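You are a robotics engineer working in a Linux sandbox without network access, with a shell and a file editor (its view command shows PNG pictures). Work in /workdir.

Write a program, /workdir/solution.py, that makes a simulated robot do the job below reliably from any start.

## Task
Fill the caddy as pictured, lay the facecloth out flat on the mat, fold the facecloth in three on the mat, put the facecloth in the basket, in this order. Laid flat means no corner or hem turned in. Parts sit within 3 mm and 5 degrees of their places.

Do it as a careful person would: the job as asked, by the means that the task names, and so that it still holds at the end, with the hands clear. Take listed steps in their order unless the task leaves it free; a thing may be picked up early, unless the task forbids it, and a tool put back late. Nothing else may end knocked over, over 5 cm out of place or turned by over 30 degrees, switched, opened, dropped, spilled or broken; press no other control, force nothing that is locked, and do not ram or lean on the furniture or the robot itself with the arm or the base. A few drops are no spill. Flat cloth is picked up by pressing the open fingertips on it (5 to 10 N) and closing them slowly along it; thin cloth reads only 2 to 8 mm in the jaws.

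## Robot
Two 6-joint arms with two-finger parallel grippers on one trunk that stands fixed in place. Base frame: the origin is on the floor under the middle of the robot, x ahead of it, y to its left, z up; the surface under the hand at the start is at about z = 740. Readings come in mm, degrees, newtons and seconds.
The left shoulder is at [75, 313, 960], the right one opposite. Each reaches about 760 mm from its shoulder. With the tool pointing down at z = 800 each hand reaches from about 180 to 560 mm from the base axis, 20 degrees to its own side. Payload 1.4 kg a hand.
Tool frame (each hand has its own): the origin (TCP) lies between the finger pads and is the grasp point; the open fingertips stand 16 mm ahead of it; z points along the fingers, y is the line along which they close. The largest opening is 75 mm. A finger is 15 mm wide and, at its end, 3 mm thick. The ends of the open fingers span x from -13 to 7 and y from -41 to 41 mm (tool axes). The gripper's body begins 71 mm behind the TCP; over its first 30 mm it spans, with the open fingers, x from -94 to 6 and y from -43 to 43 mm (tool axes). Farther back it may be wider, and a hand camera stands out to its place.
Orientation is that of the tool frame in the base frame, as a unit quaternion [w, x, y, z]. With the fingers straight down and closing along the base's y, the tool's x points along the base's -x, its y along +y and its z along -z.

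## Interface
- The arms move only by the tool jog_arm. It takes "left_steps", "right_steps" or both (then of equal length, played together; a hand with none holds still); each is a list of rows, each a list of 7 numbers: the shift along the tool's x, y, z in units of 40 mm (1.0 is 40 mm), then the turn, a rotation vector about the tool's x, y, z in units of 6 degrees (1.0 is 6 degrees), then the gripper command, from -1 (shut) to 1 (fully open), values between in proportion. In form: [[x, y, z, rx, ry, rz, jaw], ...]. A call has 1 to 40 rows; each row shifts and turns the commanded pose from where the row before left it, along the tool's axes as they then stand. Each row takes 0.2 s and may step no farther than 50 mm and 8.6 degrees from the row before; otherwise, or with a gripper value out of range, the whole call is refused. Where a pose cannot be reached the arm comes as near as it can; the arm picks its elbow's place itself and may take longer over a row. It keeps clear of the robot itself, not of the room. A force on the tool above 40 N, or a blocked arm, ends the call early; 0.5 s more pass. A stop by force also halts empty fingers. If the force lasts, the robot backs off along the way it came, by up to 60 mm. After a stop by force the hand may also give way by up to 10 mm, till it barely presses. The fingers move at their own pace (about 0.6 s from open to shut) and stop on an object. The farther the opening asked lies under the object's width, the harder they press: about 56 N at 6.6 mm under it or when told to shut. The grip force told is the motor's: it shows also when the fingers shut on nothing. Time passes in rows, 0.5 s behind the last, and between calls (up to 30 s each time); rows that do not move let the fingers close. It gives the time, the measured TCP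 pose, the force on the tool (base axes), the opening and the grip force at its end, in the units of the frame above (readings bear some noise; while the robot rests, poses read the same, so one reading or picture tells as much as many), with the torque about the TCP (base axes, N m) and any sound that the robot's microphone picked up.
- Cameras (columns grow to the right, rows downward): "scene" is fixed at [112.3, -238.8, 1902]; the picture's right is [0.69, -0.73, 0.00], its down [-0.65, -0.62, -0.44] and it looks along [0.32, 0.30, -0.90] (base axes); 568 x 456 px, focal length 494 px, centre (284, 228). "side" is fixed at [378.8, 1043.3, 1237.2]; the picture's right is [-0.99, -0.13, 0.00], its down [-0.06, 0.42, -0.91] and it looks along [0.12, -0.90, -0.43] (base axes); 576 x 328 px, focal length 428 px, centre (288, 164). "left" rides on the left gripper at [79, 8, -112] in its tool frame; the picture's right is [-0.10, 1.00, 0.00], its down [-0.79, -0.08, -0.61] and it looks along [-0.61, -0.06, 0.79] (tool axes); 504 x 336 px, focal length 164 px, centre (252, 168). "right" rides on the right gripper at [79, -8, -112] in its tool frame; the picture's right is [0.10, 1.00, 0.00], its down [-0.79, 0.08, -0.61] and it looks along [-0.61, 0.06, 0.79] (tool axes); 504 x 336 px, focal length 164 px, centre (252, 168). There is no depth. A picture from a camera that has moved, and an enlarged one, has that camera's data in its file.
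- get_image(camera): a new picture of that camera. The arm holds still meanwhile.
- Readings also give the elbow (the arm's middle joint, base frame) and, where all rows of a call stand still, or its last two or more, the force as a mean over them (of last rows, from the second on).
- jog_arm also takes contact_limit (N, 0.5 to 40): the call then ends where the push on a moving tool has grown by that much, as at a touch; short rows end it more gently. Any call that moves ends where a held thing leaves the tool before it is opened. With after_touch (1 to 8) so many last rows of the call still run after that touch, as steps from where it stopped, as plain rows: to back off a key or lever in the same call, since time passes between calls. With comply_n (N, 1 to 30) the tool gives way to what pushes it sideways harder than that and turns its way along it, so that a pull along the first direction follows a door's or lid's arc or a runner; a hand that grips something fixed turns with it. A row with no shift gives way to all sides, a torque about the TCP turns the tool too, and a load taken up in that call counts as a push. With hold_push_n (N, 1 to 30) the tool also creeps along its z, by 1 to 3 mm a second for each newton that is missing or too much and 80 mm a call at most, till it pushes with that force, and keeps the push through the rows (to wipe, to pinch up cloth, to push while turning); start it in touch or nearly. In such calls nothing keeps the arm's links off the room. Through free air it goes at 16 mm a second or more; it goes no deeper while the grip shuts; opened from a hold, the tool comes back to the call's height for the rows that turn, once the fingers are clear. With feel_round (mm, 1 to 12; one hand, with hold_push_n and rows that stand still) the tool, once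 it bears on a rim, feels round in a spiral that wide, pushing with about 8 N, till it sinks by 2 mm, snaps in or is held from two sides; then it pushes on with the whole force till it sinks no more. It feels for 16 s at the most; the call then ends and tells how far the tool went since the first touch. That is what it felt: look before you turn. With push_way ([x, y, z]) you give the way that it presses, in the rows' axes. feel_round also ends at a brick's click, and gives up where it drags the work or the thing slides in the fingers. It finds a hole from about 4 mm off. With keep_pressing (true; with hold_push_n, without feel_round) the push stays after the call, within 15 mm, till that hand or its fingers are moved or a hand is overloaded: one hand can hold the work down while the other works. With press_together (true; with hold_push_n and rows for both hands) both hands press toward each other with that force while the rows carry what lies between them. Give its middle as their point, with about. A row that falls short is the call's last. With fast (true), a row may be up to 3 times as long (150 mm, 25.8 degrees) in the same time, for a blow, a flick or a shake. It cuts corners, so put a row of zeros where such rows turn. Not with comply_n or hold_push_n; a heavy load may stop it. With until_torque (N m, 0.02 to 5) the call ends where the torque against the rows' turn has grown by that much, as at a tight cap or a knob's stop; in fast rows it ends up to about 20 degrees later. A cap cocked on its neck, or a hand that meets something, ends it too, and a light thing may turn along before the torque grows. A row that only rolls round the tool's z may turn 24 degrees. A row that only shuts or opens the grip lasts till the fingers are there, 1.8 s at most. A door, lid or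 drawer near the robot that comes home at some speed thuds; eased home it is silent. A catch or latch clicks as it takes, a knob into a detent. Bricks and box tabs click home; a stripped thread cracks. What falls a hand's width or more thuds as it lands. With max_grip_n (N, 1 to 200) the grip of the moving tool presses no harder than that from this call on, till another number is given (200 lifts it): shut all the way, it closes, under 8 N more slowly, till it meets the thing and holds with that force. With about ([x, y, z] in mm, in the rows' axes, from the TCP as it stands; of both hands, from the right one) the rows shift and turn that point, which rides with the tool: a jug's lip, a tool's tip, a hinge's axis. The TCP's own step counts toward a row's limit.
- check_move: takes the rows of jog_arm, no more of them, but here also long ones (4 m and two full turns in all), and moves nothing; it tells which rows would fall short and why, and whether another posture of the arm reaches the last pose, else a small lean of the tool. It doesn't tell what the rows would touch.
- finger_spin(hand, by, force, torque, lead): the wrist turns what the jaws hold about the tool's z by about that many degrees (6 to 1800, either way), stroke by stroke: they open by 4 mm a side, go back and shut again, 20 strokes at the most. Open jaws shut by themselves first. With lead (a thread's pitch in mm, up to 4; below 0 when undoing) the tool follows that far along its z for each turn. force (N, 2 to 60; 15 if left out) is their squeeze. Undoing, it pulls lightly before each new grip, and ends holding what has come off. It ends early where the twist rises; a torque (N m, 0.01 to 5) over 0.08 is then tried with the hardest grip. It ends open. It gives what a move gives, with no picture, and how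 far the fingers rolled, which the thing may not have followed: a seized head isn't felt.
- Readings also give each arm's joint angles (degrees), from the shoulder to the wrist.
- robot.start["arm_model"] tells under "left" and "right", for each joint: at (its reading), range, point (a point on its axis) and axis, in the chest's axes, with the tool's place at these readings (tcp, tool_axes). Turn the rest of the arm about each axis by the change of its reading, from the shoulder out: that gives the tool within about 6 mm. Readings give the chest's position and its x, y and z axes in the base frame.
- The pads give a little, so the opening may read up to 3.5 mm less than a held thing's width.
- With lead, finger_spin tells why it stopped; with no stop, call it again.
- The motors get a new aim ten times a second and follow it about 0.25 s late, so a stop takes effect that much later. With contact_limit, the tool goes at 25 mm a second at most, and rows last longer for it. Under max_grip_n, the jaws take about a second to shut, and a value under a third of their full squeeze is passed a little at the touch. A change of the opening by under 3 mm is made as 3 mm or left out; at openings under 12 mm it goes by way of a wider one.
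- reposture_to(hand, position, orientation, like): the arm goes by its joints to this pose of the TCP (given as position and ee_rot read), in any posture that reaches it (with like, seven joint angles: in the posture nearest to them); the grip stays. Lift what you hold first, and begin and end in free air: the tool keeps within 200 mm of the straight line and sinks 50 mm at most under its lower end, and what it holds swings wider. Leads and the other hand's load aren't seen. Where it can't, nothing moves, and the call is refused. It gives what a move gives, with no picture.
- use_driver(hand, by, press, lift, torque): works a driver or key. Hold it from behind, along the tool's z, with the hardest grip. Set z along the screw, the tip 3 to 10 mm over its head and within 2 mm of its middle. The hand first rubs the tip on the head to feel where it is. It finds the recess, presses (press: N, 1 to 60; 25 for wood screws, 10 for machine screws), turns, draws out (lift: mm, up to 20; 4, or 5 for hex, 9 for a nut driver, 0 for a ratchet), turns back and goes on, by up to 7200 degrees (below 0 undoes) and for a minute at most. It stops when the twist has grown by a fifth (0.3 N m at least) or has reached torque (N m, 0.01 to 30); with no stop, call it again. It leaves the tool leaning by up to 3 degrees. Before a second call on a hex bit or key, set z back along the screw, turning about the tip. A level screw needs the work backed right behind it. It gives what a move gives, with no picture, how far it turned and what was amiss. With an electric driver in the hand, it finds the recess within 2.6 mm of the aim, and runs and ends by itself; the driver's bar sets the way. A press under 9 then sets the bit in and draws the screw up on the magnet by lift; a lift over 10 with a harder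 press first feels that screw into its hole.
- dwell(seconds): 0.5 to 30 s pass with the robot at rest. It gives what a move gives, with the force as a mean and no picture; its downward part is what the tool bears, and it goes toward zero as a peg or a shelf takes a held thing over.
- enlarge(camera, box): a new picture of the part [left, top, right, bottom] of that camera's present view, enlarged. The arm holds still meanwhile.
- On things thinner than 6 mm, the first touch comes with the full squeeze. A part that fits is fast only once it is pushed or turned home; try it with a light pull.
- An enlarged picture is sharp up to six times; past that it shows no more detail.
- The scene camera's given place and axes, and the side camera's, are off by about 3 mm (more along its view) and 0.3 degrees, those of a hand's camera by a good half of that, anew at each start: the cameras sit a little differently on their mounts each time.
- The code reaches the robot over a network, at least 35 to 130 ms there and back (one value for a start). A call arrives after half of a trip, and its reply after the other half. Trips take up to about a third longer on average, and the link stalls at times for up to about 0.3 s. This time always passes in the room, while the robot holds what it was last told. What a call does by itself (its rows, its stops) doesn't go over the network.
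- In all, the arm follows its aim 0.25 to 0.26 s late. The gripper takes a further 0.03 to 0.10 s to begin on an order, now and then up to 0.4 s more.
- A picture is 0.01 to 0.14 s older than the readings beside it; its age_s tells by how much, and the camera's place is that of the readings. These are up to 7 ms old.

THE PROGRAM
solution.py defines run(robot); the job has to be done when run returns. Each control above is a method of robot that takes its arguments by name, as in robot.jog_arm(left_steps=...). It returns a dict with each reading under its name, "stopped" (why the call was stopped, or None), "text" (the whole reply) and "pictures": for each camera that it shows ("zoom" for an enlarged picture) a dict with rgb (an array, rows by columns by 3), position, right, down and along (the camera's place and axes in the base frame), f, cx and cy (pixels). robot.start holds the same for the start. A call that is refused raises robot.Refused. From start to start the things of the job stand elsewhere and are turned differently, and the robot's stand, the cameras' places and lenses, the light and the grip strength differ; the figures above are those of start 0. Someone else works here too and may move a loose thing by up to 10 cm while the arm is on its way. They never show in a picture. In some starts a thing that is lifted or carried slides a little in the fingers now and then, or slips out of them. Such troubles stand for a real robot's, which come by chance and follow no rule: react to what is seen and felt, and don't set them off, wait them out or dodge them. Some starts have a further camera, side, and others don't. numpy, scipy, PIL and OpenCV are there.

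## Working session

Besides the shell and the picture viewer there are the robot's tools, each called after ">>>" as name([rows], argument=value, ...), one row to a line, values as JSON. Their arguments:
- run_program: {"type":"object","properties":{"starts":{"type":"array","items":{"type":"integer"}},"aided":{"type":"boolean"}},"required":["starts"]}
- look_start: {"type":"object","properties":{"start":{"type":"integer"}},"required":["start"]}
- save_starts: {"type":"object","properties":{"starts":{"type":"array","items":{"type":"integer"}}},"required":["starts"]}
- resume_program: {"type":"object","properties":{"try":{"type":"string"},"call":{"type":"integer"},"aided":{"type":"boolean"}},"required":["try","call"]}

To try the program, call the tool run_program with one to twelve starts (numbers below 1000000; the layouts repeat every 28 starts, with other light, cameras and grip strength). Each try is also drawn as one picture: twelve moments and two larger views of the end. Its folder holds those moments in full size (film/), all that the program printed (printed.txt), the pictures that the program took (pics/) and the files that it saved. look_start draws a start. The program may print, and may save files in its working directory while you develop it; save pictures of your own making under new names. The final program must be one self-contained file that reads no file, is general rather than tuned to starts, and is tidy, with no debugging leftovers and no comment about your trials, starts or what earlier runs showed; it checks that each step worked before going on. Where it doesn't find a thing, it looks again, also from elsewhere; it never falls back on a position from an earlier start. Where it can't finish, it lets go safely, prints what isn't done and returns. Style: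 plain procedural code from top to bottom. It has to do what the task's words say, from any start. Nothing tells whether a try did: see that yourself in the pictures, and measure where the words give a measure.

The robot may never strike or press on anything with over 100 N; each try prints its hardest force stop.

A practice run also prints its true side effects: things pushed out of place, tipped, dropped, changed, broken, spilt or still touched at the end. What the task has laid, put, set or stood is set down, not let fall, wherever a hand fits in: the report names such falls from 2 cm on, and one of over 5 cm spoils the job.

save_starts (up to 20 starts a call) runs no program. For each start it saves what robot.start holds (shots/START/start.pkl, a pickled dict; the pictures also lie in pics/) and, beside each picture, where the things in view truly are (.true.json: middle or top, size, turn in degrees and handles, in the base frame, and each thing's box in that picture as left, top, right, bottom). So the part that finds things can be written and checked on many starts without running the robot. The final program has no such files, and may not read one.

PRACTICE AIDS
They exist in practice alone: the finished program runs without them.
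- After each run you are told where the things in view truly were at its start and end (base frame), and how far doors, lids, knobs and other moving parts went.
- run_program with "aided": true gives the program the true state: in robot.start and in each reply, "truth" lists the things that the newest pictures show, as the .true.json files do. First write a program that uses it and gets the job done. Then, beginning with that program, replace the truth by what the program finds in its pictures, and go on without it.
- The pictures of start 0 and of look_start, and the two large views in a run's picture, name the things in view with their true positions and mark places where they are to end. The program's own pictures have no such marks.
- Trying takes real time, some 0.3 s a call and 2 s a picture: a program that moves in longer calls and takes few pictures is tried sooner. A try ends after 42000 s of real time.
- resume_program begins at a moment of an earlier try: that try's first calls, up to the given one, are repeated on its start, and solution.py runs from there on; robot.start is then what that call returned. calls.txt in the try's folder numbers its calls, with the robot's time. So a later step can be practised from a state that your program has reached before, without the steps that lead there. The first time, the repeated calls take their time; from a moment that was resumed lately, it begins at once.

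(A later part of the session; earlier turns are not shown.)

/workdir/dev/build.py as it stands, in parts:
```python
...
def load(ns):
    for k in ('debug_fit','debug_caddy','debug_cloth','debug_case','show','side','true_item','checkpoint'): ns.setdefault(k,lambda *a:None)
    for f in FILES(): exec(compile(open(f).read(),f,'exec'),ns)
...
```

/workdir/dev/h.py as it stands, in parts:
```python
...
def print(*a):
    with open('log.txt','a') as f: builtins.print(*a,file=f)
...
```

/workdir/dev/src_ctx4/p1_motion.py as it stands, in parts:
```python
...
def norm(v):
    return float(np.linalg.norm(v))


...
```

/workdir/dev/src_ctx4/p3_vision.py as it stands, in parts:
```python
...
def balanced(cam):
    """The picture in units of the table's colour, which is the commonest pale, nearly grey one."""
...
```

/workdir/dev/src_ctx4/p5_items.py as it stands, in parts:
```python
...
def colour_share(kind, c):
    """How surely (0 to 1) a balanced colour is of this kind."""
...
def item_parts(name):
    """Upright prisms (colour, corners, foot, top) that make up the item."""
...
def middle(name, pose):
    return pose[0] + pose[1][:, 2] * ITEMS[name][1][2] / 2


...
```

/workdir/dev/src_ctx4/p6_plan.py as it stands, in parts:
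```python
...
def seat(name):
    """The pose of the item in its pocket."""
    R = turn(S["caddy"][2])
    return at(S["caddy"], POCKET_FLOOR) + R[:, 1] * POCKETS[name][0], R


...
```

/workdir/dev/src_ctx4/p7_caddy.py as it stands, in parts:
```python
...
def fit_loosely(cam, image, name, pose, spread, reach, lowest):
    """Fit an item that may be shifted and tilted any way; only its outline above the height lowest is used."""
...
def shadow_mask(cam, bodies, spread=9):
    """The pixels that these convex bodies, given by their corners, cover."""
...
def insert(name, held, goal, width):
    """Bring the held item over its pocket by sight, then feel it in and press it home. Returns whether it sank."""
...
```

```bash
cd /workdir && cat src/p9_cloth.py src/pz_run.py dev/h.py dev/head.py dev/build.py
```

```text
# ---------------------------------------------------------------- handling cloth

PINCH = 40.0                            # opening of the fingers before a pinch
GATHER = PINCH / 2 - 3                  # how far each finger travels in a pinch
SIDE_INSET, HEM_INSET = 26.0, 17.0      # where a corner is pinched
CLOTH_GRIP = 40.0


def fingertip_pose(p, yaw, pitch):
    """The tool pose whose lowest fingertip edges are at p."""
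    R = attitude(yaw, pitch)
    return p - R @ vec(np.clip(pitch - 3, -13, 7), 0, 16), R


def reach_for(hand, p, yaw, least=0, most=80, lifts=(0,), room=3.0):
    """The steepest pose that puts the fingertips at p, heading as near to yaw as may be, or None.

    Near the table the hand may lean less far, or its camera would touch.
    """
    swivel = wrap(yaw - heading(from_shoulder(hand, p)))
    for pitch in range(least, int(min(most, 43 + 0.4 * (p[2] - MAT_TOP))) + 1, 3):
        for keep in (1.0, 0.75) if pitch < 24 else (1.0, 0.75, 0.5, 0.25, 0.0):
            pose = fingertip_pose(p, yaw - (1 - keep) * swivel, pitch)
            if reachable(hand, [raised(pose, lift) for lift in lifts], room):
                return pose
    return None


def hand_body(hand, pose):
    return hand_points(PINCH) * [1, SIDE[hand], 1] @ pose[1].T + pose[0]


def hands_apart(poses):
    """The least gap between the two hands and forearms at these poses."""
    bodies = []
    for hand, (P, R) in poses.items():
        joints = forward(hand, solve(hand, P, R)[0])[3]
        links = np.r_[np.linspace(joints[2], joints[3], 6), np.linspace(joints[3], P - 110 * R[:, 2], 4)]
        body = hand_body(hand, (P, R))
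        bodies.append((np.r_[body, links], np.r_[np.zeros(len(body)), np.full(len(links), 45)]))
    (a, ra), (b, rb) = bodies
    return float((np.linalg.norm(a[:, None] - b, axis=-1) - ra[:, None] - rb).min())


def clear_of_things(hand, pose):
    points = hand_body(hand, pose)
    to_rim = np.maximum(np.abs(beyond(points, S["basket"], BASKET_SIZE) + 2), points[:, 2] - BASKET_TOP)
    return gap_to_things(points) > 12 and to_rim.min() > 7


def pinch_poses(wishes, least=0):
    """Poses for a pinch at (place, yaw) with each hand, clear of each other and of everything else, or None."""
    poses = {hand: reach_for(hand, at(p, CLOTH_TOP - 1), yaw, int(least), lifts=(0, 50)) for hand, (p, yaw) in wishes.items()}
    if any(pose is None or not clear_of_things(hand, pose) for hand, pose in poses.items()):
        return None
    return poses if len(poses) == 1 or hands_apart(poses) > 40 else None


def shift_hands(shifts, rows, jaws=None, **options):
    """Shift the aims of the hands evenly over so many rows, while the fingers ease to their new opening."""
    tracks = {}
    for hand, shift in shifts.items():
        P, R = forward(hand, S["aim"][hand])[:2]
        tracks[hand] = [inverse(hand, P + share * shift, R, S["aim"][hand])[0] for share in np.arange(1, rows + 1) / rows]
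    return send(tracks, jaws, ease=True, **options)


def toward_each_other(hands, distance):
    """For two hands, shifts along their closing lines by which they approach each other."""
    if len(hands) == 1:
        return {hand: np.zeros(3) for hand in hands}
    poses = {hand: tool_pose(hand) for hand in hands}
    across = poses["left"][0] - poses["right"][0]
    return {hand: -SIDE[hand] * distance * at(R[:, 1], 0) * np.sign(R[:, 1] @ across) for hand, (_, R) in poses.items()}


def holds_cloth(hands):
    return all(opening(hand) > 1.2 for hand in hands)


def pinch(poses, width=PINCH, shifts=None, push=6.5):
    """Press the open fingertips on the cloth, close them slowly and lift a little. Returns whether all hold cloth."""
    rise(poses, 880)
    over = {hand: reach_for(hand, at(pose[0], 880), yaw_of(pose), room=1) or raised(pose, 50) for hand, pose in poses.items()}
    if (move({hand: [over[hand], raised(pose, 50)] for hand, pose in poses.items()}, {hand: width for hand in poses}, straight=False)
            or move({hand: [raised(pose, 14)] for hand, pose in poses.items()}, speed=120)):
        return False
    settle({hand: raised(pose, 8) for hand, pose in poses.items()}, 3, 1)
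    for hand in poses:
        press(hand, push, 6)
        P, R = forward(hand, S["aim"][hand])[:2]
        S["aim"][hand] = inverse(hand, at(P, reading(hand)[0][2] - 8), R, S["aim"][hand])[0]
    shift_hands(shifts or toward_each_other(poses, 0.8 * GATHER), int(width / 5), {hand: 0 for hand in poses}, max_grip_n=CLOTH_GRIP)
    grip({hand: 0 for hand in poses})
    for hand in poses: show(hand, "shut")  # dbg
    shift_hands({hand: UP * 30 for hand in poses}, 2)
    for hand in poses:
        renew_aim(hand, S["aim"][hand])
    print("pinched", [opening(hand) for hand in poses])  # dbg
    return holds_cloth(poses)


def lead_cloth(way, speed=200):
    """Take the fingertips through a list of {hand: (point, yaw)}. Returns whether they got there with the cloth."""
    paths = {hand: [reach_for(hand, *wishes[hand], room=1.5) for wishes in way] for hand in way[0]}
    if any(pose is None for path in paths.values() for pose in path):
        print("UNREACHABLE", [(h, w[h]) for h in paths for w, p in zip(way, paths[h]) if p is None])  # dbg
        return False
    stopped = move(paths, speed=speed)
    if stopped or not holds_cloth(paths): print("LOST CLOTH", stopped, [opening(h) for h in paths])  # dbg
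    return not stopped and holds_cloth(paths)


def release(hands, width=PINCH):
    """Open the fingers, so that they smooth out what they had gathered, and draw them up clear of the cloth."""
    shift_hands(toward_each_other(hands, -GATHER - 4), 6, {hand: width for hand in hands})
    rise(hands, 850, speed=150)


def lower_and_release(hands):
    """Set down whatever the hands still hold, straight below or nearby, and let go."""
    held = [hand for hand in hands if S["jaw"][hand] == 0 and holds_cloth([hand])]
    rise([hand for hand in hands if hand not in held], 880)
    spots = {}
    for hand in held:
        pose = tool_pose(hand)
        spot = at(pose[0], CLOTH_TOP + 12)
        spot[0] = np.clip(spot[0], S["mat"][0] - 130, S["mat"][0] + 90)
        while reach_for(hand, spot, yaw_of(pose)) is None and norm(from_shoulder(hand, spot)) > 400:
            spot[:2] -= 15 * unit(from_shoulder(hand, spot))
        spot[2] += 35 * (abs(beyond(spot, S["basket"], BASKET_SIZE)) < 30)
        spots[hand] = spot, yaw_of(pose)
    if spots:
        lead_cloth([spots], 150)
    for hand in hands:
        release([hand])


def hem_wishes(edge, insets):
    """Where and how the hands pinch a hem, so far from its ends. It runs from left to right, as the outline does."""
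    wishes = {}
    for hand, line, inset in zip(HANDS, (edge, edge[::-1]), map(int, insets)):
        inward = SIDE[hand] * leftward(unit(line[inset + 25] - line[inset - 15]))
        wishes[hand] = line[inset] + HEM_INSET * inward, heading(inward)
    return wishes


# ---------------------------------------------------------------- laying the cloth flat

def flaw(corner):
    """0 for what looks like a true corner lying flat, up to 1.3 for a fold or a bunched tip."""
    return min(1.3, abs(corner["angle"] - 90) / 40 + corner["blunt"] / 25)


def best_hem(cloth, stalls):
    """A hem that the hands can take near its two ends: (wishes, poses, each hand's distance from its middle) or None.

    A doubtful corner is left hanging free, and the places are varied when the last try gained nothing.
    """
    corners, choices = cloth["corners"], []
    for ends in zip(corners, corners[1:] + corners[:1]):
        edge, flaws = edge_between(cloth, *ends), [flaw(corner) for corner in ends]
        facing = heading(leftward(edge[-1] - edge[0]))
        fault = (max(0, CLOTH - 15 - len(edge)) / 45 + max(0, len(edge) - CLOTH - 15) / 15 + abs(facing) / 150
                 + (len(edge) - norm(edge[-1] - edge[0])) / 40 + 2 * min(flaws) + max(flaws))
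        if len(edge) > 150: print("hem", ends[0]["point"], len(edge), round(facing), np.round(flaws, 2).tolist(), round(fault, 2))  # dbg
        if fault < 3.4 and abs(facing) < 80 and len(edge) > 190:
            choices.append((fault + 0.7 * (stalls == 2) * (fault < 2.5) * (len(edge) > 260), edge, flaws))
    for _, edge, flaws in sorted(choices, key=lambda choice: choice[0]):
        insets = [((SIDE_INSET, 42, 32) if value < 0.6 else (55, 75, 40))[stalls % 3] for value in flaws]
        length = CLOTH - 2 if max(flaws) < 0.45 else min(CLOTH - 2, len(edge) + 12)
        wishes = hem_wishes(edge, insets)
        for keep in (1.0, 0.7):
            poses = pinch_poses({hand: (p, keep * yaw) for hand, (p, yaw) in wishes.items()})
            if poses is not None:
                print("ACTION spread", insets, length, [(round(yaw_of(p)), round(pitch_of(p))) for p in poses.values()])  # dbg
                return wishes, poses, {hand: length / 2 - inset - GATHER + 2 for hand, inset in zip(HANDS, insets)}
    return None


def spread(wishes, poses, halves):
    """Lift the cloth by a hem till it hangs free, then lay it on the mat from the far side toward the robot."""
    x, y = S["mat"][:2]
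    twist = {hand: float(np.clip(wrap(yaw_of(poses[hand]) - wishes[hand][1]), -30, 30)) for hand in HANDS}

    def pair(ahead, z, twisted=0.0):
        return {hand: (vec(ahead, y + SIDE[hand] * halves[hand], z), twisted * twist[hand]) for hand in HANDS}

    far, near = min(x + 180, 728), x - 10 - CLOTH / 2 + HEM_INSET
    done = (pinch(poses)
            and lead_cloth([{hand: (at(wishes[hand][0], 810), yaw_of(poses[hand])) for hand in HANDS},
                            pair(x - 50, 900), pair(x + 40, 1030), pair(far, 1030)])
            and lead_cloth([pair(far - 25, 995), pair(far - 110, 915), pair(far - 200, 830, 0.5), pair(far - 270, 775, 1),
                            pair(near, 762, 1), pair(near, MAT_TOP, 1)], 170))
    if done:
        release(HANDS)
    else:
        lower_and_release(HANDS)


def drag(cloth, stalls):
    """Take the cloth by a corner that sticks out and draw it across the mat, so that other corners come to light."""
    x, y = S["mat"][:2]
    way = 1 if cloth["centre"][1] < y + 60 else -1
    hand = "right" if way > 0 else "left"
    places = []
    for corner in sorted(cloth["corners"], key=lambda corner: corner["angle"] - way * corner["point"][1]):
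        inward = unit(corner["after"] + corner["before"])
        places.append((corner["point"] + (37, 44, 31)[stalls % 3] * inward, heading(-inward)))
    for p, yaw in places + [(cloth["centre"], 0.0)]:
        poses = pinch_poses({hand: (p, yaw if abs(wrap(yaw - heading(from_shoulder(hand, p)))) < 105 else yaw + 180)})
        if poses is not None:
            break
    else:
        return
    goal = vec(x - 15, y + way * 110)
    while reach_for(hand, at(goal, 790), 60 * way, most=30) is None and way * (goal[1] - y) > -100:
        goal[1] -= way * 10
    stages = [(at(p, 795), yaw_of(poses[hand]))]
    if way * (goal[1] - p[1]) < 180:
        stages += [(at(goal, 920), 30 * way), (vec(x - 30, y - way * 150, 1010), 30 * way)]
    stages += [(at(goal - [0, 20 * way], 790), 60 * way), (at(goal, CLOTH_TOP + 3), 60 * way)]
    print("ACTION drag", p, goal, len(stages), round(yaw_of(poses[hand])), round(pitch_of(poses[hand])))  # dbg
    if pinch(poses) and lead_cloth([{hand: stage} for stage in stages], 150):
        release([hand])
    else:
        lower_and_release([hand])


def lay_flat():
    """Work the cloth until it is seen to lie flat on the mat. Returns it as seen, or None."""
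    stalls, area = 0, 0.0
    for _ in range(TRIES):
        cloth = look_at_cloth()
        if cloth is None or lies_flat(cloth):
            return cloth
        stalls = 0 if cloth["area"] > area + 0.04 * CLOTH ** 2 else stalls + 1
        area = cloth["area"]
        hem = best_hem(cloth, stalls) if stalls % 5 != 4 else None
        if hem is None:
            drag(cloth, stalls)
        else:
            spread(*hem)
    cloth = look_at_cloth()
    return cloth if cloth is not None and lies_flat(cloth) else None


# ---------------------------------------------------------------- folding, and into the basket

# The way of the pinched hem in a fold: how far short of the far hem, and how high above the cloth.
FOLD_WAY = [(255, 22), (130, 140), (35, 70), (71, 30), (83, 10)]


def fold_in_three(cloth):
    """Carry the near hem out toward the far one and back, so that the cloth lies in three layers on its far third.

    Returns the cloth as then seen, or None unless it is an even strip on the mat.
    """
    near_left, near_right, far_right, far_left = four_corners(cloth)
    wishes = hem_wishes(edge_between(cloth, near_left, near_right), (SIDE_INSET, SIDE_INSET))
    across = unit(leftward(far_right["point"] - far_left["point"]))
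    far_middle = (far_left["point"] + far_right["point"]) / 2
    half = norm(wishes["left"][0] - wishes["right"][0]) / 2 - GATHER + 7
    way = [{hand: (at(far_middle - short * across + SIDE[hand] * half * leftward(across), CLOTH_TOP + height), heading(across))
            for hand in HANDS} for short, height in FOLD_WAY]
    ends = [reach_for(hand, *way[-1][hand], room=1.5) for hand in HANDS]
    poses = pinch_poses(wishes, min(24, max(24 if pose is None else pitch_of(pose) for pose in ends)))
    if poses is None:
        return None
    print("ACTION fold", [round(pitch_of(p)) for p in poses.values()], [p and round(pitch_of(p)) for p in ends])  # dbg
    if pinch(poses) and lead_cloth(way[:2], 130) and lead_cloth(way[2:], 110):
        release(HANDS)
    else:
        lower_and_release(HANDS)
    cloth = look_at_cloth()
    side("folded", at(far_middle - 50 * across, 760), 170)  # dbg
    on_mat = cloth is not None and beyond(cloth["outline"], S["mat"], MAT_SIZE).max() < 8
    return cloth if on_mat and is_folded(cloth) else None


def draw_into_basket(cloth):
    """Grip all three layers at the strip's right end and draw it lengthwise over the rim into the basket."""
    centre, along, length, _ = strip_of(cloth)
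    spine = cloth["outline"][np.abs(cross(along, cloth["outline"] - centre)) < 12]
    end = centre + along * ((spine - centre) @ along).min()
    width, held, yaw = 55.0, end + 46 * along, heading(along) - 90
    pose = reach_for("right", at(end + (width / 2 - 6) * along, CLOTH_TOP + 2), yaw, lifts=(0, 50))
    if pose is None:
        return
    # The inner finger rests on the cloth and stays put, while the outer one, rolled lower, sweeps the layers to it.
    R = rot(np.radians(7) * at(-leftward(along), 0)) @ pose[1]
    pose = pose[0] + (pose[1] - R) @ TIP, R
    basket, axis = S["basket"][:2], direction(S["basket"][2] + 90)
    stop = basket - axis * (min(length, CLOTH + 5) / 2 - 36)
    last = next((z for z in range(754, 800, 4) if reach_for("right", at(stop, z), S["basket"][2], room=1.5)), 800)
    ahead = [at(basket + axis * 160, 815), at(basket, 815), at(stop + 20 * axis, max(785, last + 10))]
    way = [(at(held - 25 * along, 800), yaw)] + [(p, S["basket"][2]) for p in ahead if (held - p[:2]) @ axis > 35]
    way.append((at(stop, last), S["basket"][2]))
    print("ACTION basket", end, stop, last, round(pitch_of(pose)))  # dbg
    if pinch({"right": pose}, width, {"right": at(along, 0) * 0.45 * width}, 9) and lead_cloth([{"right": p} for p in way], 120):
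        release(["right"], 45)
    else:
        lower_and_release(["right"])


def put_in_basket(cloth):
    """Returns whether the cloth is seen to lie in the basket, still folded."""
    find_basket()
    for _ in range(4):
        draw_into_basket(cloth)
        find_basket()
        cloth = look_at_cloth()
        if cloth is None or not is_folded(cloth, 25):
            return False
        if is_in_basket(cloth):
            return True
    return False


# ---------------------------------------------------------------- the job

def do_job():
    """Returns what is not done, or None."""
    if not (find_mat() and find_caddy() and find_basket()):
        return "the whole job: the mat, the caddy or the basket was not found"
    for hand in HANDS:
        if not calibrate(hand):
            return f"the whole job: the {hand} hand's camera could not make out the mat"
        park([hand])
    for name in ITEMS:
        if not fill(name):
            print("RESULT", name, "FAILED"); continue  # dbg
            return f"filling the caddy, from the {name} on, and all steps with the facecloth"
    checkpoint("caddy")  # dbg
    for _ in range(ROUNDS):
        undone = "laying the facecloth flat, folding it and putting it in the basket"
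        cloth = lay_flat()
        if cloth is None:
            break
        checkpoint("flat")  # dbg
        undone = "folding the facecloth and putting it in the basket"
        cloth = fold_in_three(cloth)
        if cloth is not None:
            checkpoint("folded")  # dbg
            undone = "putting the folded facecloth in the basket"
            if put_in_basket(cloth):
                return None
    return undone


def run(robot):
    begin(robot)
    try:
        undone = do_job()
    except robot.Refused as refusal:
        undone = f"the rest of the job, since a move was refused ({refusal})"
        lower_and_release(HANDS)
    park()
    print("Done." if undone is None else f"Not done: {undone}.")
# dev helpers, exec'd into the namespace of the program parts
import os, time, builtins, pickle
from PIL import Image
np.set_printoptions(precision=1,suppress=True,linewidth=200)
START=int(os.getcwd().split('start')[-1].split('_')[0]) if 'start' in os.getcwd() else -1
T0=time.time()
def print(*a):
    with open('log.txt','a') as f: builtins.print(*a,file=f)
def tr(name,r=None):
    for t in (r or S['reply']).get('truth',[]):
        if name in t['name']: return t
def show(h,tag=''):
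    r=S['reply']; P,R=tool_pose(h)
    print(tag,h,r['clock'],'P',P,'lag',np.round(S['aim'][h]-angles(h),2).tolist(),'F',r.get(h+'_mean force',r[h+'_wrist_force']),'w',r[h+'_grip_width'],r[h+'_grip_force'],r['stopped'] or '')
def keep(tag,cam):
    S['n']=S.get('n',0)+1
    Image.fromarray(cam['rgb']).save(f"s{S['n']:02d}_{tag}.png")
    pickle.dump(cam,open(f"s{S['n']:02d}_{tag}.pkl",'wb'))
def snap(tag,p,rad,cams=('side',)):
    for cam in cams:
        if cam in HANDS: r=S['robot'].get_image(camera=cam); z=r['pictures'][cam]
        else:
            if 'cams' not in S: S['cams']=dict(S['robot'].start.get('pictures',{}))
            if cam not in S['cams']: S['cams'][cam]=S['robot'].get_image(camera=cam)['pictures'][cam]
            c=S['cams'][cam]; u=project(c,p); k=c['f']*rad/norm(np.array(p)-c['position'])
            H,W=c['rgb'].shape[:2]
            r=S['robot'].enlarge(camera=cam,box=[int(max(0,u[0]-k)),int(max(0,u[1]-k*H/W)),int(min(W,u[0]+k)),int(min(H,u[1]+k*H/W))]); z=r['pictures']['zoom']
        keep(tag,z)
    t=tr('facecloth',r)
    if t: print(tag,np.array(t['own_corners']).astype(int).tolist(),t['lies_open'],t['top_z'])
    return t
def checkpoint(name):
    r=S['robot'].dwell(seconds=0.5); 
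    pickle.dump({k:v for k,v in S.items() if k not in('robot','reply')},open(f'ck_{name}.pkl','wb')); print('CHECKPOINT',name,r['clock'])
def restore(robot,path):
    S.update(pickle.load(open(path,'rb'))); S['robot']=robot; S['reply']=robot.start; S['n']=0
def _draw(cam,edges,vis,col,im):
    for p in project(cam,edges[vis,0]):
        if 0<=p[0]<im.shape[1] and 0<=p[1]<im.shape[0]: im[int(p[1]),int(p[0])]=col
def debug_fit(tag,cam,name,pose,share):
    print(tag,S.get('n',0)+1,name,None if pose is None else (pose[0],np.degrees(rotvec(pose[1]))),round(share,2))
    S['n']=S.get('n',0)+1; im=cam['rgb'].copy()
    if pose is not None:
        _,e,_,v=item_edges(cam,name,pose); _draw(cam,e,v,(0,255,0),im)
    S['dbg']=(f"s{S['n']:02d}_{tag}.png",im); Image.fromarray(im).save(S['dbg'][0])
    pickle.dump(dict(cam=cam,name=name,pose=pose,tool=tool_pose('left'),caddy=S['caddy'],mat=S['mat'],items=dict(S['items']),seated=list(S['seated']),case=S.pop('case',None)),open(f"s{S['n']:02d}_{tag}.pkl",'wb'))
def debug_caddy(m,x,found):
    print('caddy fit',np.round(x,2).tolist(),found.sum(),len(found))
    _draw(m[0],m[1],m[3],(255,0,255),S['dbg'][1]); Image.fromarray(S['dbg'][1]).save(S['dbg'][0])
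def debug_cloth(cam,cloth):
    keep('cloth',cam)
    t=tr('facecloth',S['robot'].dwell(seconds=0.5)) if 'truth' in S['start'] else None
    print('LOOK',S['n'],round(S['reply']['clock']),cloth and round(cloth['area']/CLOTH**2,3),t and (np.array(t['own_corners']).astype(int).tolist(),t['lies_open'],t['top_z']))
def side(tag,p=None,rad=220):
    cams=('side',) if 'side' in S['start']['pictures'] else ('scene',)
    snap(tag,at(S['mat'],780) if p is None else p,rad,cams)

def debug_case(view,name,pose,spread,lowest): S['case']=(pose,spread,lowest)
TN={'shampoo':'shampoo','lotion':'lotion','soap':'soap','dental kit':'dental'}
def true_item(name):
    """true foot minus the middle of the pocket's rim, and tilt"""
    c=tr('onyx caddy')
    if c: S['tc']=c
    t=tr(TN[name])
    if t is None or 'tc' not in S: return ''
    c=S['tc']; p=at(c['centre'],768)+turn(c['yaw']+90)[:,1]*POCKETS[name][0]
    return f"TRUE {np.array(t['centre'])-UP*ITEMS[name][1][2]/2-p} tilt {t.get('tilt')} yaw {t['yaw']}"
TRIES,ROUNDS=8,1
LEAN_FIRST=START%2
import sys; sys.path.insert(0,'/workdir/dev')
import build; build.load(globals())
exec(open('/workdir/dev/h.py').read())
import glob,sys
FILES=lambda:sorted(glob.glob('/workdir/src/p*.py'))
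def source(): return ''.join(l for f in FILES() for l in open(f) if not l.rstrip().endswith('# dbg'))
def load(ns):
    for k in ('debug_fit','debug_caddy','debug_cloth','debug_case','show','side','true_item','checkpoint'): ns.setdefault(k,lambda *a:None)
    for f in FILES(): exec(compile(open(f).read(),f,'exec'),ns)
if __name__=='__main__': open(sys.argv[1] if len(sys.argv)>1 else '/workdir/solution.py','w').write(source())
```

```bash
cd /workdir && grep -h -B3 "^seated" runs/016_start*/log.txt | grep -v "^--" | cut -c1-220 | awk '/^held [0-9]/{h=$0} /^caddy fit/{c=$(NF-1)" "$NF} /^seated/{split(h,a," "); print a[2],a[3],a[length(a)],"|",c,"|",$0}' | sed 's/array//g' | head -70; cat dev/t_fit.py | head -50
```

```text
8 shampoo 0.46 | 128 147 | seated (([ 0.5,  0.2, -1.3]), ([-0.5,  0.5, -0.4])) TRUE [  0.    1.  -22.5] tilt 0 yaw -62.0
14 lotion 0.88 | 87 173 | seated (([-2.4,  0.4, -1.6]), ([0.7, 2.8, 1.1])) TRUE [  0.    0.  -22.5] tilt 0 yaw 150.0
25 soap 0.95 | 44 102 | seated (([-0. ,  0. , -0.9]), ([ 0.4, -0.1, -0.2])) TRUE [ -1.  -1. -22.] tilt 0 yaw -89.0
30 dental 0.95 | 28 50 | seated (([ 0.4,  1.3, -1.3]), ([ 0.4,  1. , -0.8])) TRUE [  1.    0.  -22.5] tilt 0 yaw -91.0
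7 shampoo 0.58 | 159 175 | seated (([ 0.7,  1. , -0.1]), ([0.3, 0.3, 0.3])) TRUE [  1.    0.  -22.5] tilt 0 yaw -89.0
14 lotion 0.73 | 137 178 | seated (([-0.2,  1.2, -0.5]), ([0.4, 0.8, 0.4])) TRUE [  0.    0.  -22.5] tilt 0 yaw -118.0
21 soap 0.98 | 68 93 | seated (([ 0.1, -0.5,  0. ]), ([ 0.1, -0.1, -0.5])) TRUE [  1.  -1. -22.] tilt 0 yaw 90.0
25 dental 0.95 | 31 38 | seated (([ 0.6, -0.7, -0.3]), ([ 0.2,  2.1, -0.1])) TRUE [  1.   -1.  -22.5] tilt 0 yaw -90.0
8 shampoo 0.79 | 74 166 | seated (([ 1.4,  0.5, -1.4]), ([-0.1,  0.7,  0.2])) TRUE [  1.    1.  -22.5] tilt 0 yaw 128.0
14 lotion 0.76 | 115 172 | seated (([ 0.7, -0.3, -1.3]), ([ 0.3,  1.2, -0. ])) TRUE [  1.   -1.  -22.5] tilt 0 yaw -8.0
20 soap 0.97 | 59 103 | seated (([ 0.6, -0.6, -0.3]), ([ 0.2,  0.2, -0.1])) TRUE [  1.  -1. -22.] tilt 0 yaw -90.0
25 dental 1.0 | 36 50 | seated (([ 0.6, -0.4, -1.7]), ([0.3, 1.7, 0. ])) TRUE [  0.   -1.  -22.5] tilt 0 yaw -90.0
7 shampoo 0.88 | 90 151 | seated (([-0.3,  0.3, -0.1]), ([-0.4, -0.1,  0.1])) TRUE [  0.    0.  -22.5] tilt 0 yaw 53.0
13 lotion 0.72 | 116 170 | seated (([ 0.5, -0.3, -1.3]), ([ 0.5, -0.5,  0. ])) TRUE [ -1.   -1.  -22.5] tilt 0 yaw -69.0
18 soap 0.95 | 74 103 | seated (([ 0.3, -0.5, -0. ]), ([ 0.1,  0.5, -0.6])) TRUE [  1.  -1. -22.] tilt 0 yaw 90.0
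22 dental 1.0 | 40 50 | seated (([ 0.6, -0.6, -1.8]), ([ 0.2,  0.9, -0.2])) TRUE [  0.   -1.  -22.5] tilt 0 yaw -90.0
7 shampoo 0.73 | 91 132 | seated (([ 0.1,  0.8, -1.1]), ([0.7, 0.5, 0.2])) TRUE [  0.    0.  -22.5] tilt 0 yaw -71.0
13 lotion 0.8 | 94 173 | seated (([ 0.3, -0.6, -1.3]), ([0.3, 1. , 0. ])) TRUE [  1.   -1.  -22.5] tilt 0 yaw 9.0
22 soap 0.94 | 66 101 | seated (([ 0.6, -0.4, -0.5]), ([ 0. ,  0.6, -0.6])) TRUE [  1.  -1. -22.] tilt 0 yaw -91.0
29 dental 1.0 | 11 48 | seated None TRUE [ -1.   -1.  -22.5] tilt 0 yaw -90.0
30 dental 1.0 | 9 50 | seated None TRUE [ -1.   -1.  -22.5] tilt 0 yaw -90.0
32 dental 0.99 | 11 49 | seated None TRUE [ -1.   -1.  -22.5] tilt 0 yaw -90.0
38 dental 0.97 | 20 50 | seated (([ 0.2,  0.7, -1.4]), ([ 0.2,  0.6, -1. ])) TRUE [ -0.   -0.  -22.5] tilt 0 yaw -90.0
12 shampoo 0.5 | 138 173 | seated (([1.3, 0. , 0. ]), ([-0.3,  0.8,  0. ])) TRUE [  1.    0.  -22.5] tilt 0 yaw -118.0
18 lotion 0.92 | 153 167 | seated (([-0.7,  1. , -3.1]), ([ 0.8, -0.6,  0.6])) TRUE [  1.    0.  -22.5] tilt 0 yaw -80.0
23 soap 0.95 | 73 89 | seated (([ 1.4,  0. , -0.4]), ([-0.3,  0.5,  1. ])) TRUE [  0.   0. -22.] tilt 0 yaw 91.0
28 dental 0.96 | 32 36 | seated (([-0.4, -0.3, -7.3]), ([0.5, 2.3, 1.1])) TRUE [ -0.   -1.  -22.5] tilt 0 yaw -89.0
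29 dental 1.0 | 37 46 | seated (([-0.9, -0.5, -1.5]), ([0.3, 2.1, 0.5])) TRUE [ -0.   -1.  -22.5] tilt 0 yaw -89.0
7 shampoo 0.81 | 141 146 | seated (([ 0.5, -1. ,  0.1]), ([-0.7,  0.2, -0.4])) TRUE [  1.    0.  -22.5] tilt 0 yaw 21.0
14 lotion 0.96 | 131 176 | seated (([-0.1,  1.1, -0.5]), ([0.2, 0.7, 0.1])) TRUE [  1.    1.  -22.5] tilt 0 yaw 158.0
20 soap 0.68 | 74 102 | seated (([0.8, 0.3, 3.3]), ([-0.6,  0.8, -1.2])) TRUE [  4.   1. -13.] tilt 29 yaw -90.0
25 dental 1.0 | 43 50 | seated (([-0. , -0.4, -1.7]), ([0.4, 0.9, 0. ])) TRUE [  0.   -1.  -22.5] tilt 0 yaw -90.0
7 shampoo 0.85 | 93 107 | seated (([ 1.1, -0.1, -0.1]), ([ 0.3,  0.3, -0.7])) TRUE [  0.   -1.  -22.5] tilt 0 yaw 144.0
13 lotion 0.73 | 144 181 | seated (([ 0. ,  1. , -0.7]), ([ 0.2,  1. , -0. ])) TRUE [  0.    1.  -22.5] tilt 0 yaw -28.0
18 soap 1.0 | 51 92 | seated (([ 1.8, -0.4, -0.6]), ([ 0.2,  0.4, -0.6])) TRUE [  1.  -1. -22.] tilt 0 yaw 90.0
22 dental 0.92 | 37 49 | seated (([ 1.4, -0.6, -1.8]), ([0.4, 1.2, 0.3])) TRUE [  1.   -1.  -22.5] tilt 0 yaw -90.0
8 shampoo 0.79 | 185 217 | seated (([ 1.3,  0.9, -1. ]), ([ 0.3,  0.6, -0.4])) TRUE [  1.    1.  -22.5] tilt 0 yaw -155.0
15 lotion 0.96 | 142 174 | seated (([-0.3,  1.3,  0. ]), ([ 0.4,  0.5, -0. ])) TRUE [  1.    1.  -22.5] tilt 0 yaw -156.0
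21 soap 0.64 | 71 108 | seated (([ 0.7, -0.8,  5.2]), ([-0.1,  2.5, -0.6])) TRUE [  4.  -1. -13.] tilt 29 yaw 90.0
22 soap 0.71 | 68 109 | seated (([-0.9, -2.5,  7. ]), ([-2.6,  2.6, -1.8])) TRUE [  4.  -1. -13.] tilt 29 yaw 90.0
25 soap 0.78 | 63 111 | seated (([ 0.6, -2.3,  6. ]), ([-2.1,  1.8, -1.4])) TRUE [  4.  -1. -13.] tilt 29 yaw 90.0
29 soap 0.71 | 70 107 | seated (([ 1.5, -0.8,  5.1]), ([-0.1,  2.1, -0.7])) TRUE [  4.  -1. -13.] tilt 29 yaw 90.0
33 soap 0.72 | 67 111 | seated (([ 1.3, -0.7,  5.6]), ([-0. ,  2.4, -0.6])) TRUE [  4.  -1. -13.] tilt 29 yaw 90.0
37 soap 0.68 | 65 112 | seated (([ 0.6, -2.6,  6.6]), ([-2.5,  1.3, -1.6])) TRUE [  4.  -1. -13.] tilt 29 yaw 90.0
41 soap 0.71 | 64 109 | seated (([ 0.7, -0.8,  6.8]), ([-0. ,  1.7, -0.6])) TRUE [  4.  -1. -13.] tilt 29 yaw 90.0
45 soap 0.69 | 68 109 | seated (([ 1.2, -0.9,  5.1]), ([-0.4,  2.3, -0.9])) TRUE [  4.  -1. -13.] tilt 29 yaw 90.0
49 soap 0.71 | 71 111 | seated (([ 1.4, -0.7,  5.4]), ([ 0.1,  2.3, -0.5])) TRUE [  4.  -1. -13.] tilt 29 yaw 90.0
53 soap 0.77 | 67 115 | seated (([ 1.1, -2. ,  5.8]), ([-1.6,  1.9, -1.1])) TRUE [  4.  -1. -13.] tilt 29 yaw 90.0
57 soap 0.62 | 66 108 | seated (([-0.1, -0.8,  0.7]), ([-0.2,  0.1, -0.3])) TRUE [  4.  -1. -13.] tilt 29 yaw 90.0
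62 dental 1.0 | 36 47 | seated (([ 1. , -0.8, -1.7]), ([-0.1,  0.8, -1.9])) TRUE [  1.   -1.  -22.5] tilt 0 yaw -90.0
7 shampoo 0.58 | 136 144 | seated (([ 0.7, -0.1, -1.1]), ([-0.7,  0.2, -0.1])) TRUE [  0.    1.  -22.5] tilt 0 yaw -85.0
13 lotion 0.77 | 119 175 | seated (([-0.2,  1. , -0.6]), ([0.1, 0.5, 0.4])) TRUE [  0.    1.  -22.5] tilt 0 yaw -20.0
18 soap 0.98 | 48 103 | seated (([ 0.5, -0.6,  0.1]), ([-0.2,  0.2, -0.5])) TRUE [  1.  -1. -22.] tilt 0 yaw -90.0
22 dental 0.87 | 38 48 | seated (([ 1. ,  0.5, -2.1]), ([ 0.3,  0.8, -0.2])) TRUE [  0.    0.  -22.5] tilt 0 yaw -90.0
7 shampoo 0.75 | 64 150 | seated (([ 0.4,  0.6, -0.7]), ([ 0. ,  0.8, -0. ])) TRUE [  1.    0.  -22.5] tilt 0 yaw -55.0
14 lotion 0.62 | 107 170 | seated (([ 0.6, -0.4, -1.4]), ([ 0.4,  0.6, -0.1])) TRUE [ -1.   -1.  -22.5] tilt 0 yaw 9.0
20 soap 0.81 | 62 90 | seated (([-0.2,  0.2, -0.1]), ([ 0.4,  0.1, -1.2])) TRUE [  1.   0. -22.] tilt 0 yaw 89.0
24 dental 0.99 | 34 51 | seated (([ 0.5,  1.1, -1.8]), ([0.2, 1.6, 0.1])) TRUE [  1.    1.  -22.5] tilt 0 yaw -90.0
7 shampoo 0.88 | 141 146 | seated (([ 0.5,  0.3, -0.5]), ([-0.6,  0.3,  0.3])) TRUE [  0.    1.  -22.5] tilt 0 yaw 2.0
13 lotion 0.92 | 146 175 | seated (([-0. ,  0.9, -0.3]), ([0. , 0.5, 0.5])) TRUE [  0.    1.  -22.5] tilt 0 yaw 97.0
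18 soap 0.96 | 80 116 | seated (([ 1.2,  0.9, -0.8]), ([ 0.2,  1. , -0.3])) TRUE [  1.   0. -22.] tilt 0 yaw 90.0
22 dental 0.99 | 42 47 | seated (([ 1.2, -0.2, -1.9]), ([0.2, 1.3, 2. ])) TRUE [  1.   -1.  -22.5] tilt 0 yaw -88.0
import sys,os; sys.path.insert(0,'/workdir/dev')
from lib import *
import build; build.load(globals())
np.set_printoptions(precision=1,suppress=True,linewidth=200)
rng=np.random.default_rng(0); rows={}
for f in sorted(sum((glob.glob(p) for p in sys.argv[1:]),[])):
    D=pickle.load(open(f,'rb')); n=D['name']
    if D['pose'] is None: continue
    S.update(caddy=D['caddy'],mat=D['mat'],items=D['items']); cam=D['cam']; im=balanced(cam)
    if 'sight' in f:
        p=D['items'][n]; q,sh=fit_resting(cam,im,n,0,np.r_[middle(n,p)[:2],heading(p[1][:,0])],9); dev=norm(q[0]-D['pose'][0]); tag='sight'
    elif D['pose'][0][2]>760:
        r=[fit_loosely(cam,im,n,moved(D['pose'],rng.normal(size=6)*[2,1,2,1,2,1]),[5,3,6,3,5,3],8) for _ in range(4)]
        sh=min(x[1] for x in r); dev=max(norm(x[0][0]-D['pose'][0]) for x in r); tag='held'
    else: continue
    rows.setdefault((tag,n),[]).append((round(sh,2),round(dev,1),f.split('start')[1][:-4]))
for k,v in rows.items(): print(k,len(v),'median',np.median([x[0] for x in v]),'low',sorted(v)[:3],'dev',sorted(v,key=lambda x:-x[1])[:3])
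```

```bash
cd /workdir && cat > dev/t_seat.py <<'EOF'
import sys,os; sys.path.insert(0,'/workdir/dev')
from lib import *
import build; build.load(globals())
np.set_printoptions(precision=1,suppress=True,linewidth=200)
rows={}
for f in sorted(sum((glob.glob(p) for p in sys.argv[1:]),[])):
    D=pickle.load(open(f,'rb')); n=D['name']
    if D.get('case') is None or D['case'][2]<0: continue
    S.update(caddy=D['caddy'],mat=D['mat'],items=D['items'],seated=D['seated']); cam=D['cam']; im=balanced(cam)
    pose=D['pose']
    _,corners,_,top=item_parts(n)[0]
    top=NECK if n in BOTTLES else top
    body=np.array([at(p,z) for p in corners for z in (CADDY_TOP-POCKET_FLOOR-2,top)])@pose[1].T+pose[0]
    scale=cam['f']/norm(pose[0]-cam['position'])
    col=colour_share(ITEMS[n][0],cv2.GaussianBlur(im,(0,0),1.5))>0.5
    inside=shadow_mask(cam,[body],1)>0
    wide=shadow_mask(cam,[body],int(4*scale)|1)>0
    near=shadow_mask(cam,[body],int(24*scale)|1)>0
    rows.setdefault(n,[]).append((round((col&near&~wide).sum()/inside.sum(),3),round((col&inside).sum()/inside.sum(),2),f.split('start')[1][:-9]))
for n,v in rows.items():
    print(n)
    for r in sorted(v): print('  ',*r)
EOF
python3 dev/t_seat.py 'runs/016_start*/s*_held.pkl' | awk '/^[a-z]/{printf "\n%s: ",$0; next}{printf "%s/%s/%s  ",$1,$2,$3}'
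```

```text
shampoo: 0.0/0.29/112/s08  0.0/0.3/113/s07  0.0/0.3/117/s12  0.0/0.3/121/s07  0.0/0.31/116/s07  0.0/0.32/120/s08  0.0/0.32/122/s07  0.0/0.45/123/s07  0.0/0.52/118/s07  0.0/0.58/115/s07  0.0/0.63/114/s08  0.0/0.68/119/s07  
lotion: 0.895/0.82/119/s13  0.94/0.79/122/s14  0.979/0.94/117/s18  0.996/0.79/120/s15  1.0/0.84/123/s13  1.013/0.75/114/s14  1.059/0.79/118/s14  1.059/0.83/113/s14  1.069/0.71/115/s13  1.085/0.78/121/s13  1.129/0.72/116/s13  1.159/0.73/112/s14  
soap: 0.0/0.82/122/s20  0.0/0.89/113/s21  0.0/0.95/116/s22  0.0/0.95/117/s23  0.0/0.95/119/s18  0.0/0.97/112/s25  0.002/0.96/123/s18  0.003/0.98/121/s18  0.011/0.98/115/s18  0.034/0.97/114/s20  0.064/0.96/118/s20  0.072/0.99/120/s57  0.076/0.97/120/s22  0.086/0.97/120/s37  0.087/0.98/120/s25  0.091/0.98/120/s21  0.095/0.98/120/s41  0.098/0.98/120/s45  0.099/0.97/120/s53  0.101/0.98/120/s29  0.102/0.98/120/s49  0.114/0.98/120/s33  
dental kit: 0.0/0.91/119/s22  0.0/0.92/113/s25  0.0/0.93/112/s30  0.0/0.93/117/s29  0.0/0.93/123/s22  0.0/0.94/120/s62  0.0/0.94/121/s22  0.0/0.97/114/s25  0.0/0.97/116/s30  0.0/0.97/116/s32  0.0/0.97/116/s38  0.001/0.86/117/s28  0.003/0.96/116/s29  0.004/0.94/118/s25  0.004/0.95/122/s24  0.005/0.96/115/s22  
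```

```bash
cd /workdir && cat > dev/t_seat.py <<'EOF'
import sys,os; sys.path.insert(0,'/workdir/dev')
from lib import *
import build; build.load(globals())
np.set_printoptions(precision=1,suppress=True,linewidth=200)
rows={}
for f in sorted(sum((glob.glob(p) for p in sys.argv[1:]),[])):
    D=pickle.load(open(f,'rb')); n=D['name']
    if D.get('case') is None or D['case'][2]<0 or n in BOTTLES: continue
    S.update(caddy=D['caddy'],mat=D['mat'],items=D['items'],seated=D['seated']); cam=D['cam']; im=balanced(cam)
    pose=seat(n); out=[]
    for tilt in (0,-25,25):
        R=pose[1]@rot([0,np.radians(tilt),0])
        mid=middle(n,pose)+UP*abs(tilt)*0.33+pose[1][:,0]*tilt*0.14
        p=(mid-R[:,2]*ITEMS[n][1][2]/2,R)
        fits=[fit_loosely(cam,im,n,p,np.array([1.5,1.5,2,2,2,2])*s,4*s,CADDY_TOP+2) for s in (1,2,4)]
        q,sh=max(zip(fits,(0,0.05,0.12)),key=lambda fit:fit[0][1]-fit[1])[0]
        out.append(f"{sh:.2f}@{np.degrees(np.arccos(q[1][2,2])):.0f}")
    rows.setdefault(n,[]).append((f.split('start')[1][:-9],*out))
for n,v in rows.items():
    print(n)
    for r in sorted(v): print('  ',*r)
EOF
python3 dev/t_seat.py 'runs/016_start*/s*_held.pkl'
```

```text
soap
   112/s25 0.95@0 0.67@24 0.69@25
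   113/s21 0.98@0 0.46@25 0.71@23
   114/s20 0.98@0 0.71@24 0.80@18
   115/s18 0.95@0 0.57@26 0.74@26
   116/s22 0.94@0 0.69@23 0.72@25
   117/s23 0.95@1 0.43@25 0.73@24
   118/s20 0.67@1 0.65@24 0.98@28
   119/s18 1.00@0 0.58@27 0.73@25
   120/s21 0.67@3 0.51@25 0.99@26
   120/s22 0.56@0 0.63@25 0.91@27
   120/s25 0.76@3 0.66@25 0.90@26
   120/s29 0.58@0 0.60@25 0.94@27
   120/s33 0.73@4 0.61@25 0.96@27
   120/s37 0.67@3 0.54@25 0.89@27
   120/s41 0.60@0 0.59@25 1.00@27
   120/s45 0.61@0 0.53@25 0.93@27
   120/s49 0.63@1 0.59@25 0.98@26
   120/s53 0.77@3 0.72@25 0.98@26
   120/s57 0.59@0 0.60@25 0.90@27
   121/s18 0.98@0 0.60@26 0.74@19
   122/s20 0.81@0 0.38@21 0.54@25
   123/s18 0.97@1 0.71@26 0.76@26
dental kit
   112/s30 0.95@1 0.38@25 0.45@25
   113/s25 0.95@2 0.80@15 0.51@25
   114/s25 1.00@2 0.79@14 0.67@23
   115/s22 1.00@1 0.64@19 0.66@19
   116/s29 1.00@1 0.76@16 0.40@25
   116/s30 1.00@1 0.24@25 0.29@25
   116/s32 0.99@1 0.29@25 0.27@25
   116/s38 0.99@1 0.71@14 0.51@24
   117/s28 0.96@2 0.41@24 0.40@25
   117/s29 0.99@2 0.76@15 0.67@25
   118/s25 1.00@1 0.66@16 0.39@25
   119/s22 0.92@1 0.71@16 0.64@24
   120/s62 0.99@0 0.43@25 0.39@25
   121/s22 0.89@1 0.69@15 0.71@19
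   122/s24 0.99@2 0.71@15 0.74@22
   123/s22 0.99@1 0.76@14 0.64@23
```

```bash
cd /workdir && cat dev/top.py dev/t_corner.py && python3 dev/top.py '016_start11[2-7]' cloth 9 2.4 200
```

```text
# top-down sheet of kept scene pictures: top.py run pattern cols [res] [half] [dx dy]
import sys,os; sys.path.insert(0,'/workdir/dev')
from lib import *
run,pat,cols=sys.argv[1],sys.argv[2],int(sys.argv[3]); res=float(sys.argv[4]) if len(sys.argv)>4 else 1.0
half=float(sys.argv[5]) if len(sys.argv)>5 else 200; dx,dy=(float(sys.argv[6]),float(sys.argv[7])) if len(sys.argv)>7 else (0,0)
ims=[];lab=[]
for d in sorted(glob.glob(f'/workdir/runs/{run}*'),key=lambda d:(d.split('_')[0],int(d.split('start')[1].split('_')[0]))):
    s=int(d.split('start')[1].split('_')[0]); m=truth(s%28)['mat_top']['top']
    for f in sorted(sum((glob.glob(f'{d}/s*{p}*.pkl') for p in pat.split(',')),[])):
        c=pickle.load(open(f,'rb')); c=c.get('cam',c)
        ims.append(ortho(c,m[0]+dx-half,m[0]+dx+half,m[1]+dy-half,m[1]+dy+half,746,res)); lab.append(f"{s} {os.path.basename(f)[1:-4]}")
sheet(ims,cols,'/workdir/v/a.png',lab)
import sys,os,re,ast; sys.path.insert(0,'/workdir/dev')
from t_cloth import *
def looks(run):
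    for d in sorted(glob.glob(f'/workdir/runs/{run}*')):
        s=int(d.split('start')[1].split('_')[0])
        for l in open(d+'/log.txt'):
            m=re.match(r'LOOK (\d+) \d+ [\d.]+ (\(.*\))',l)
            if m: yield s,int(m[1]),f'{d}/s{int(m[1]):02d}_cloth.pkl',ast.literal_eval(m[2])
def seen(s,f):
    world(s); c=pickle.load(open(f,'rb')); return c,describe_cloth(c,S['mat'][:2]-[280,750],S['mat'][:2]+[225,400])
if __name__=='__main__':
  for s,n,f,t in looks(sys.argv[1]):
    if t[1]<0.43 and n not in (27,31,24,40,32): continue
    c,cl=seen(s,f); out=[]
    for k in cl['corners']:
        ar=np.roll(cl['outline'],-k['index'],0)-k['point']
        mid=heading(unit(ar[70])+unit(ar[-70]))
        stray=max(np.abs(cross(ar[:80],direction(mid-45))).max(),np.abs(cross(ar[-80:],direction(mid+45))).max())
        d=np.linalg.norm(np.array(t[0])[:,:2]-k['point'],axis=1).min()
        out.append(f"{'T' if d<16 else 'f'}{heading(k['point']-cl['centre']):4.0f}:a{k['angle']:.0f} b{k['blunt']:.0f} s{stray:.0f}")
    print(s,n,t[1],' | '.join(out))
```

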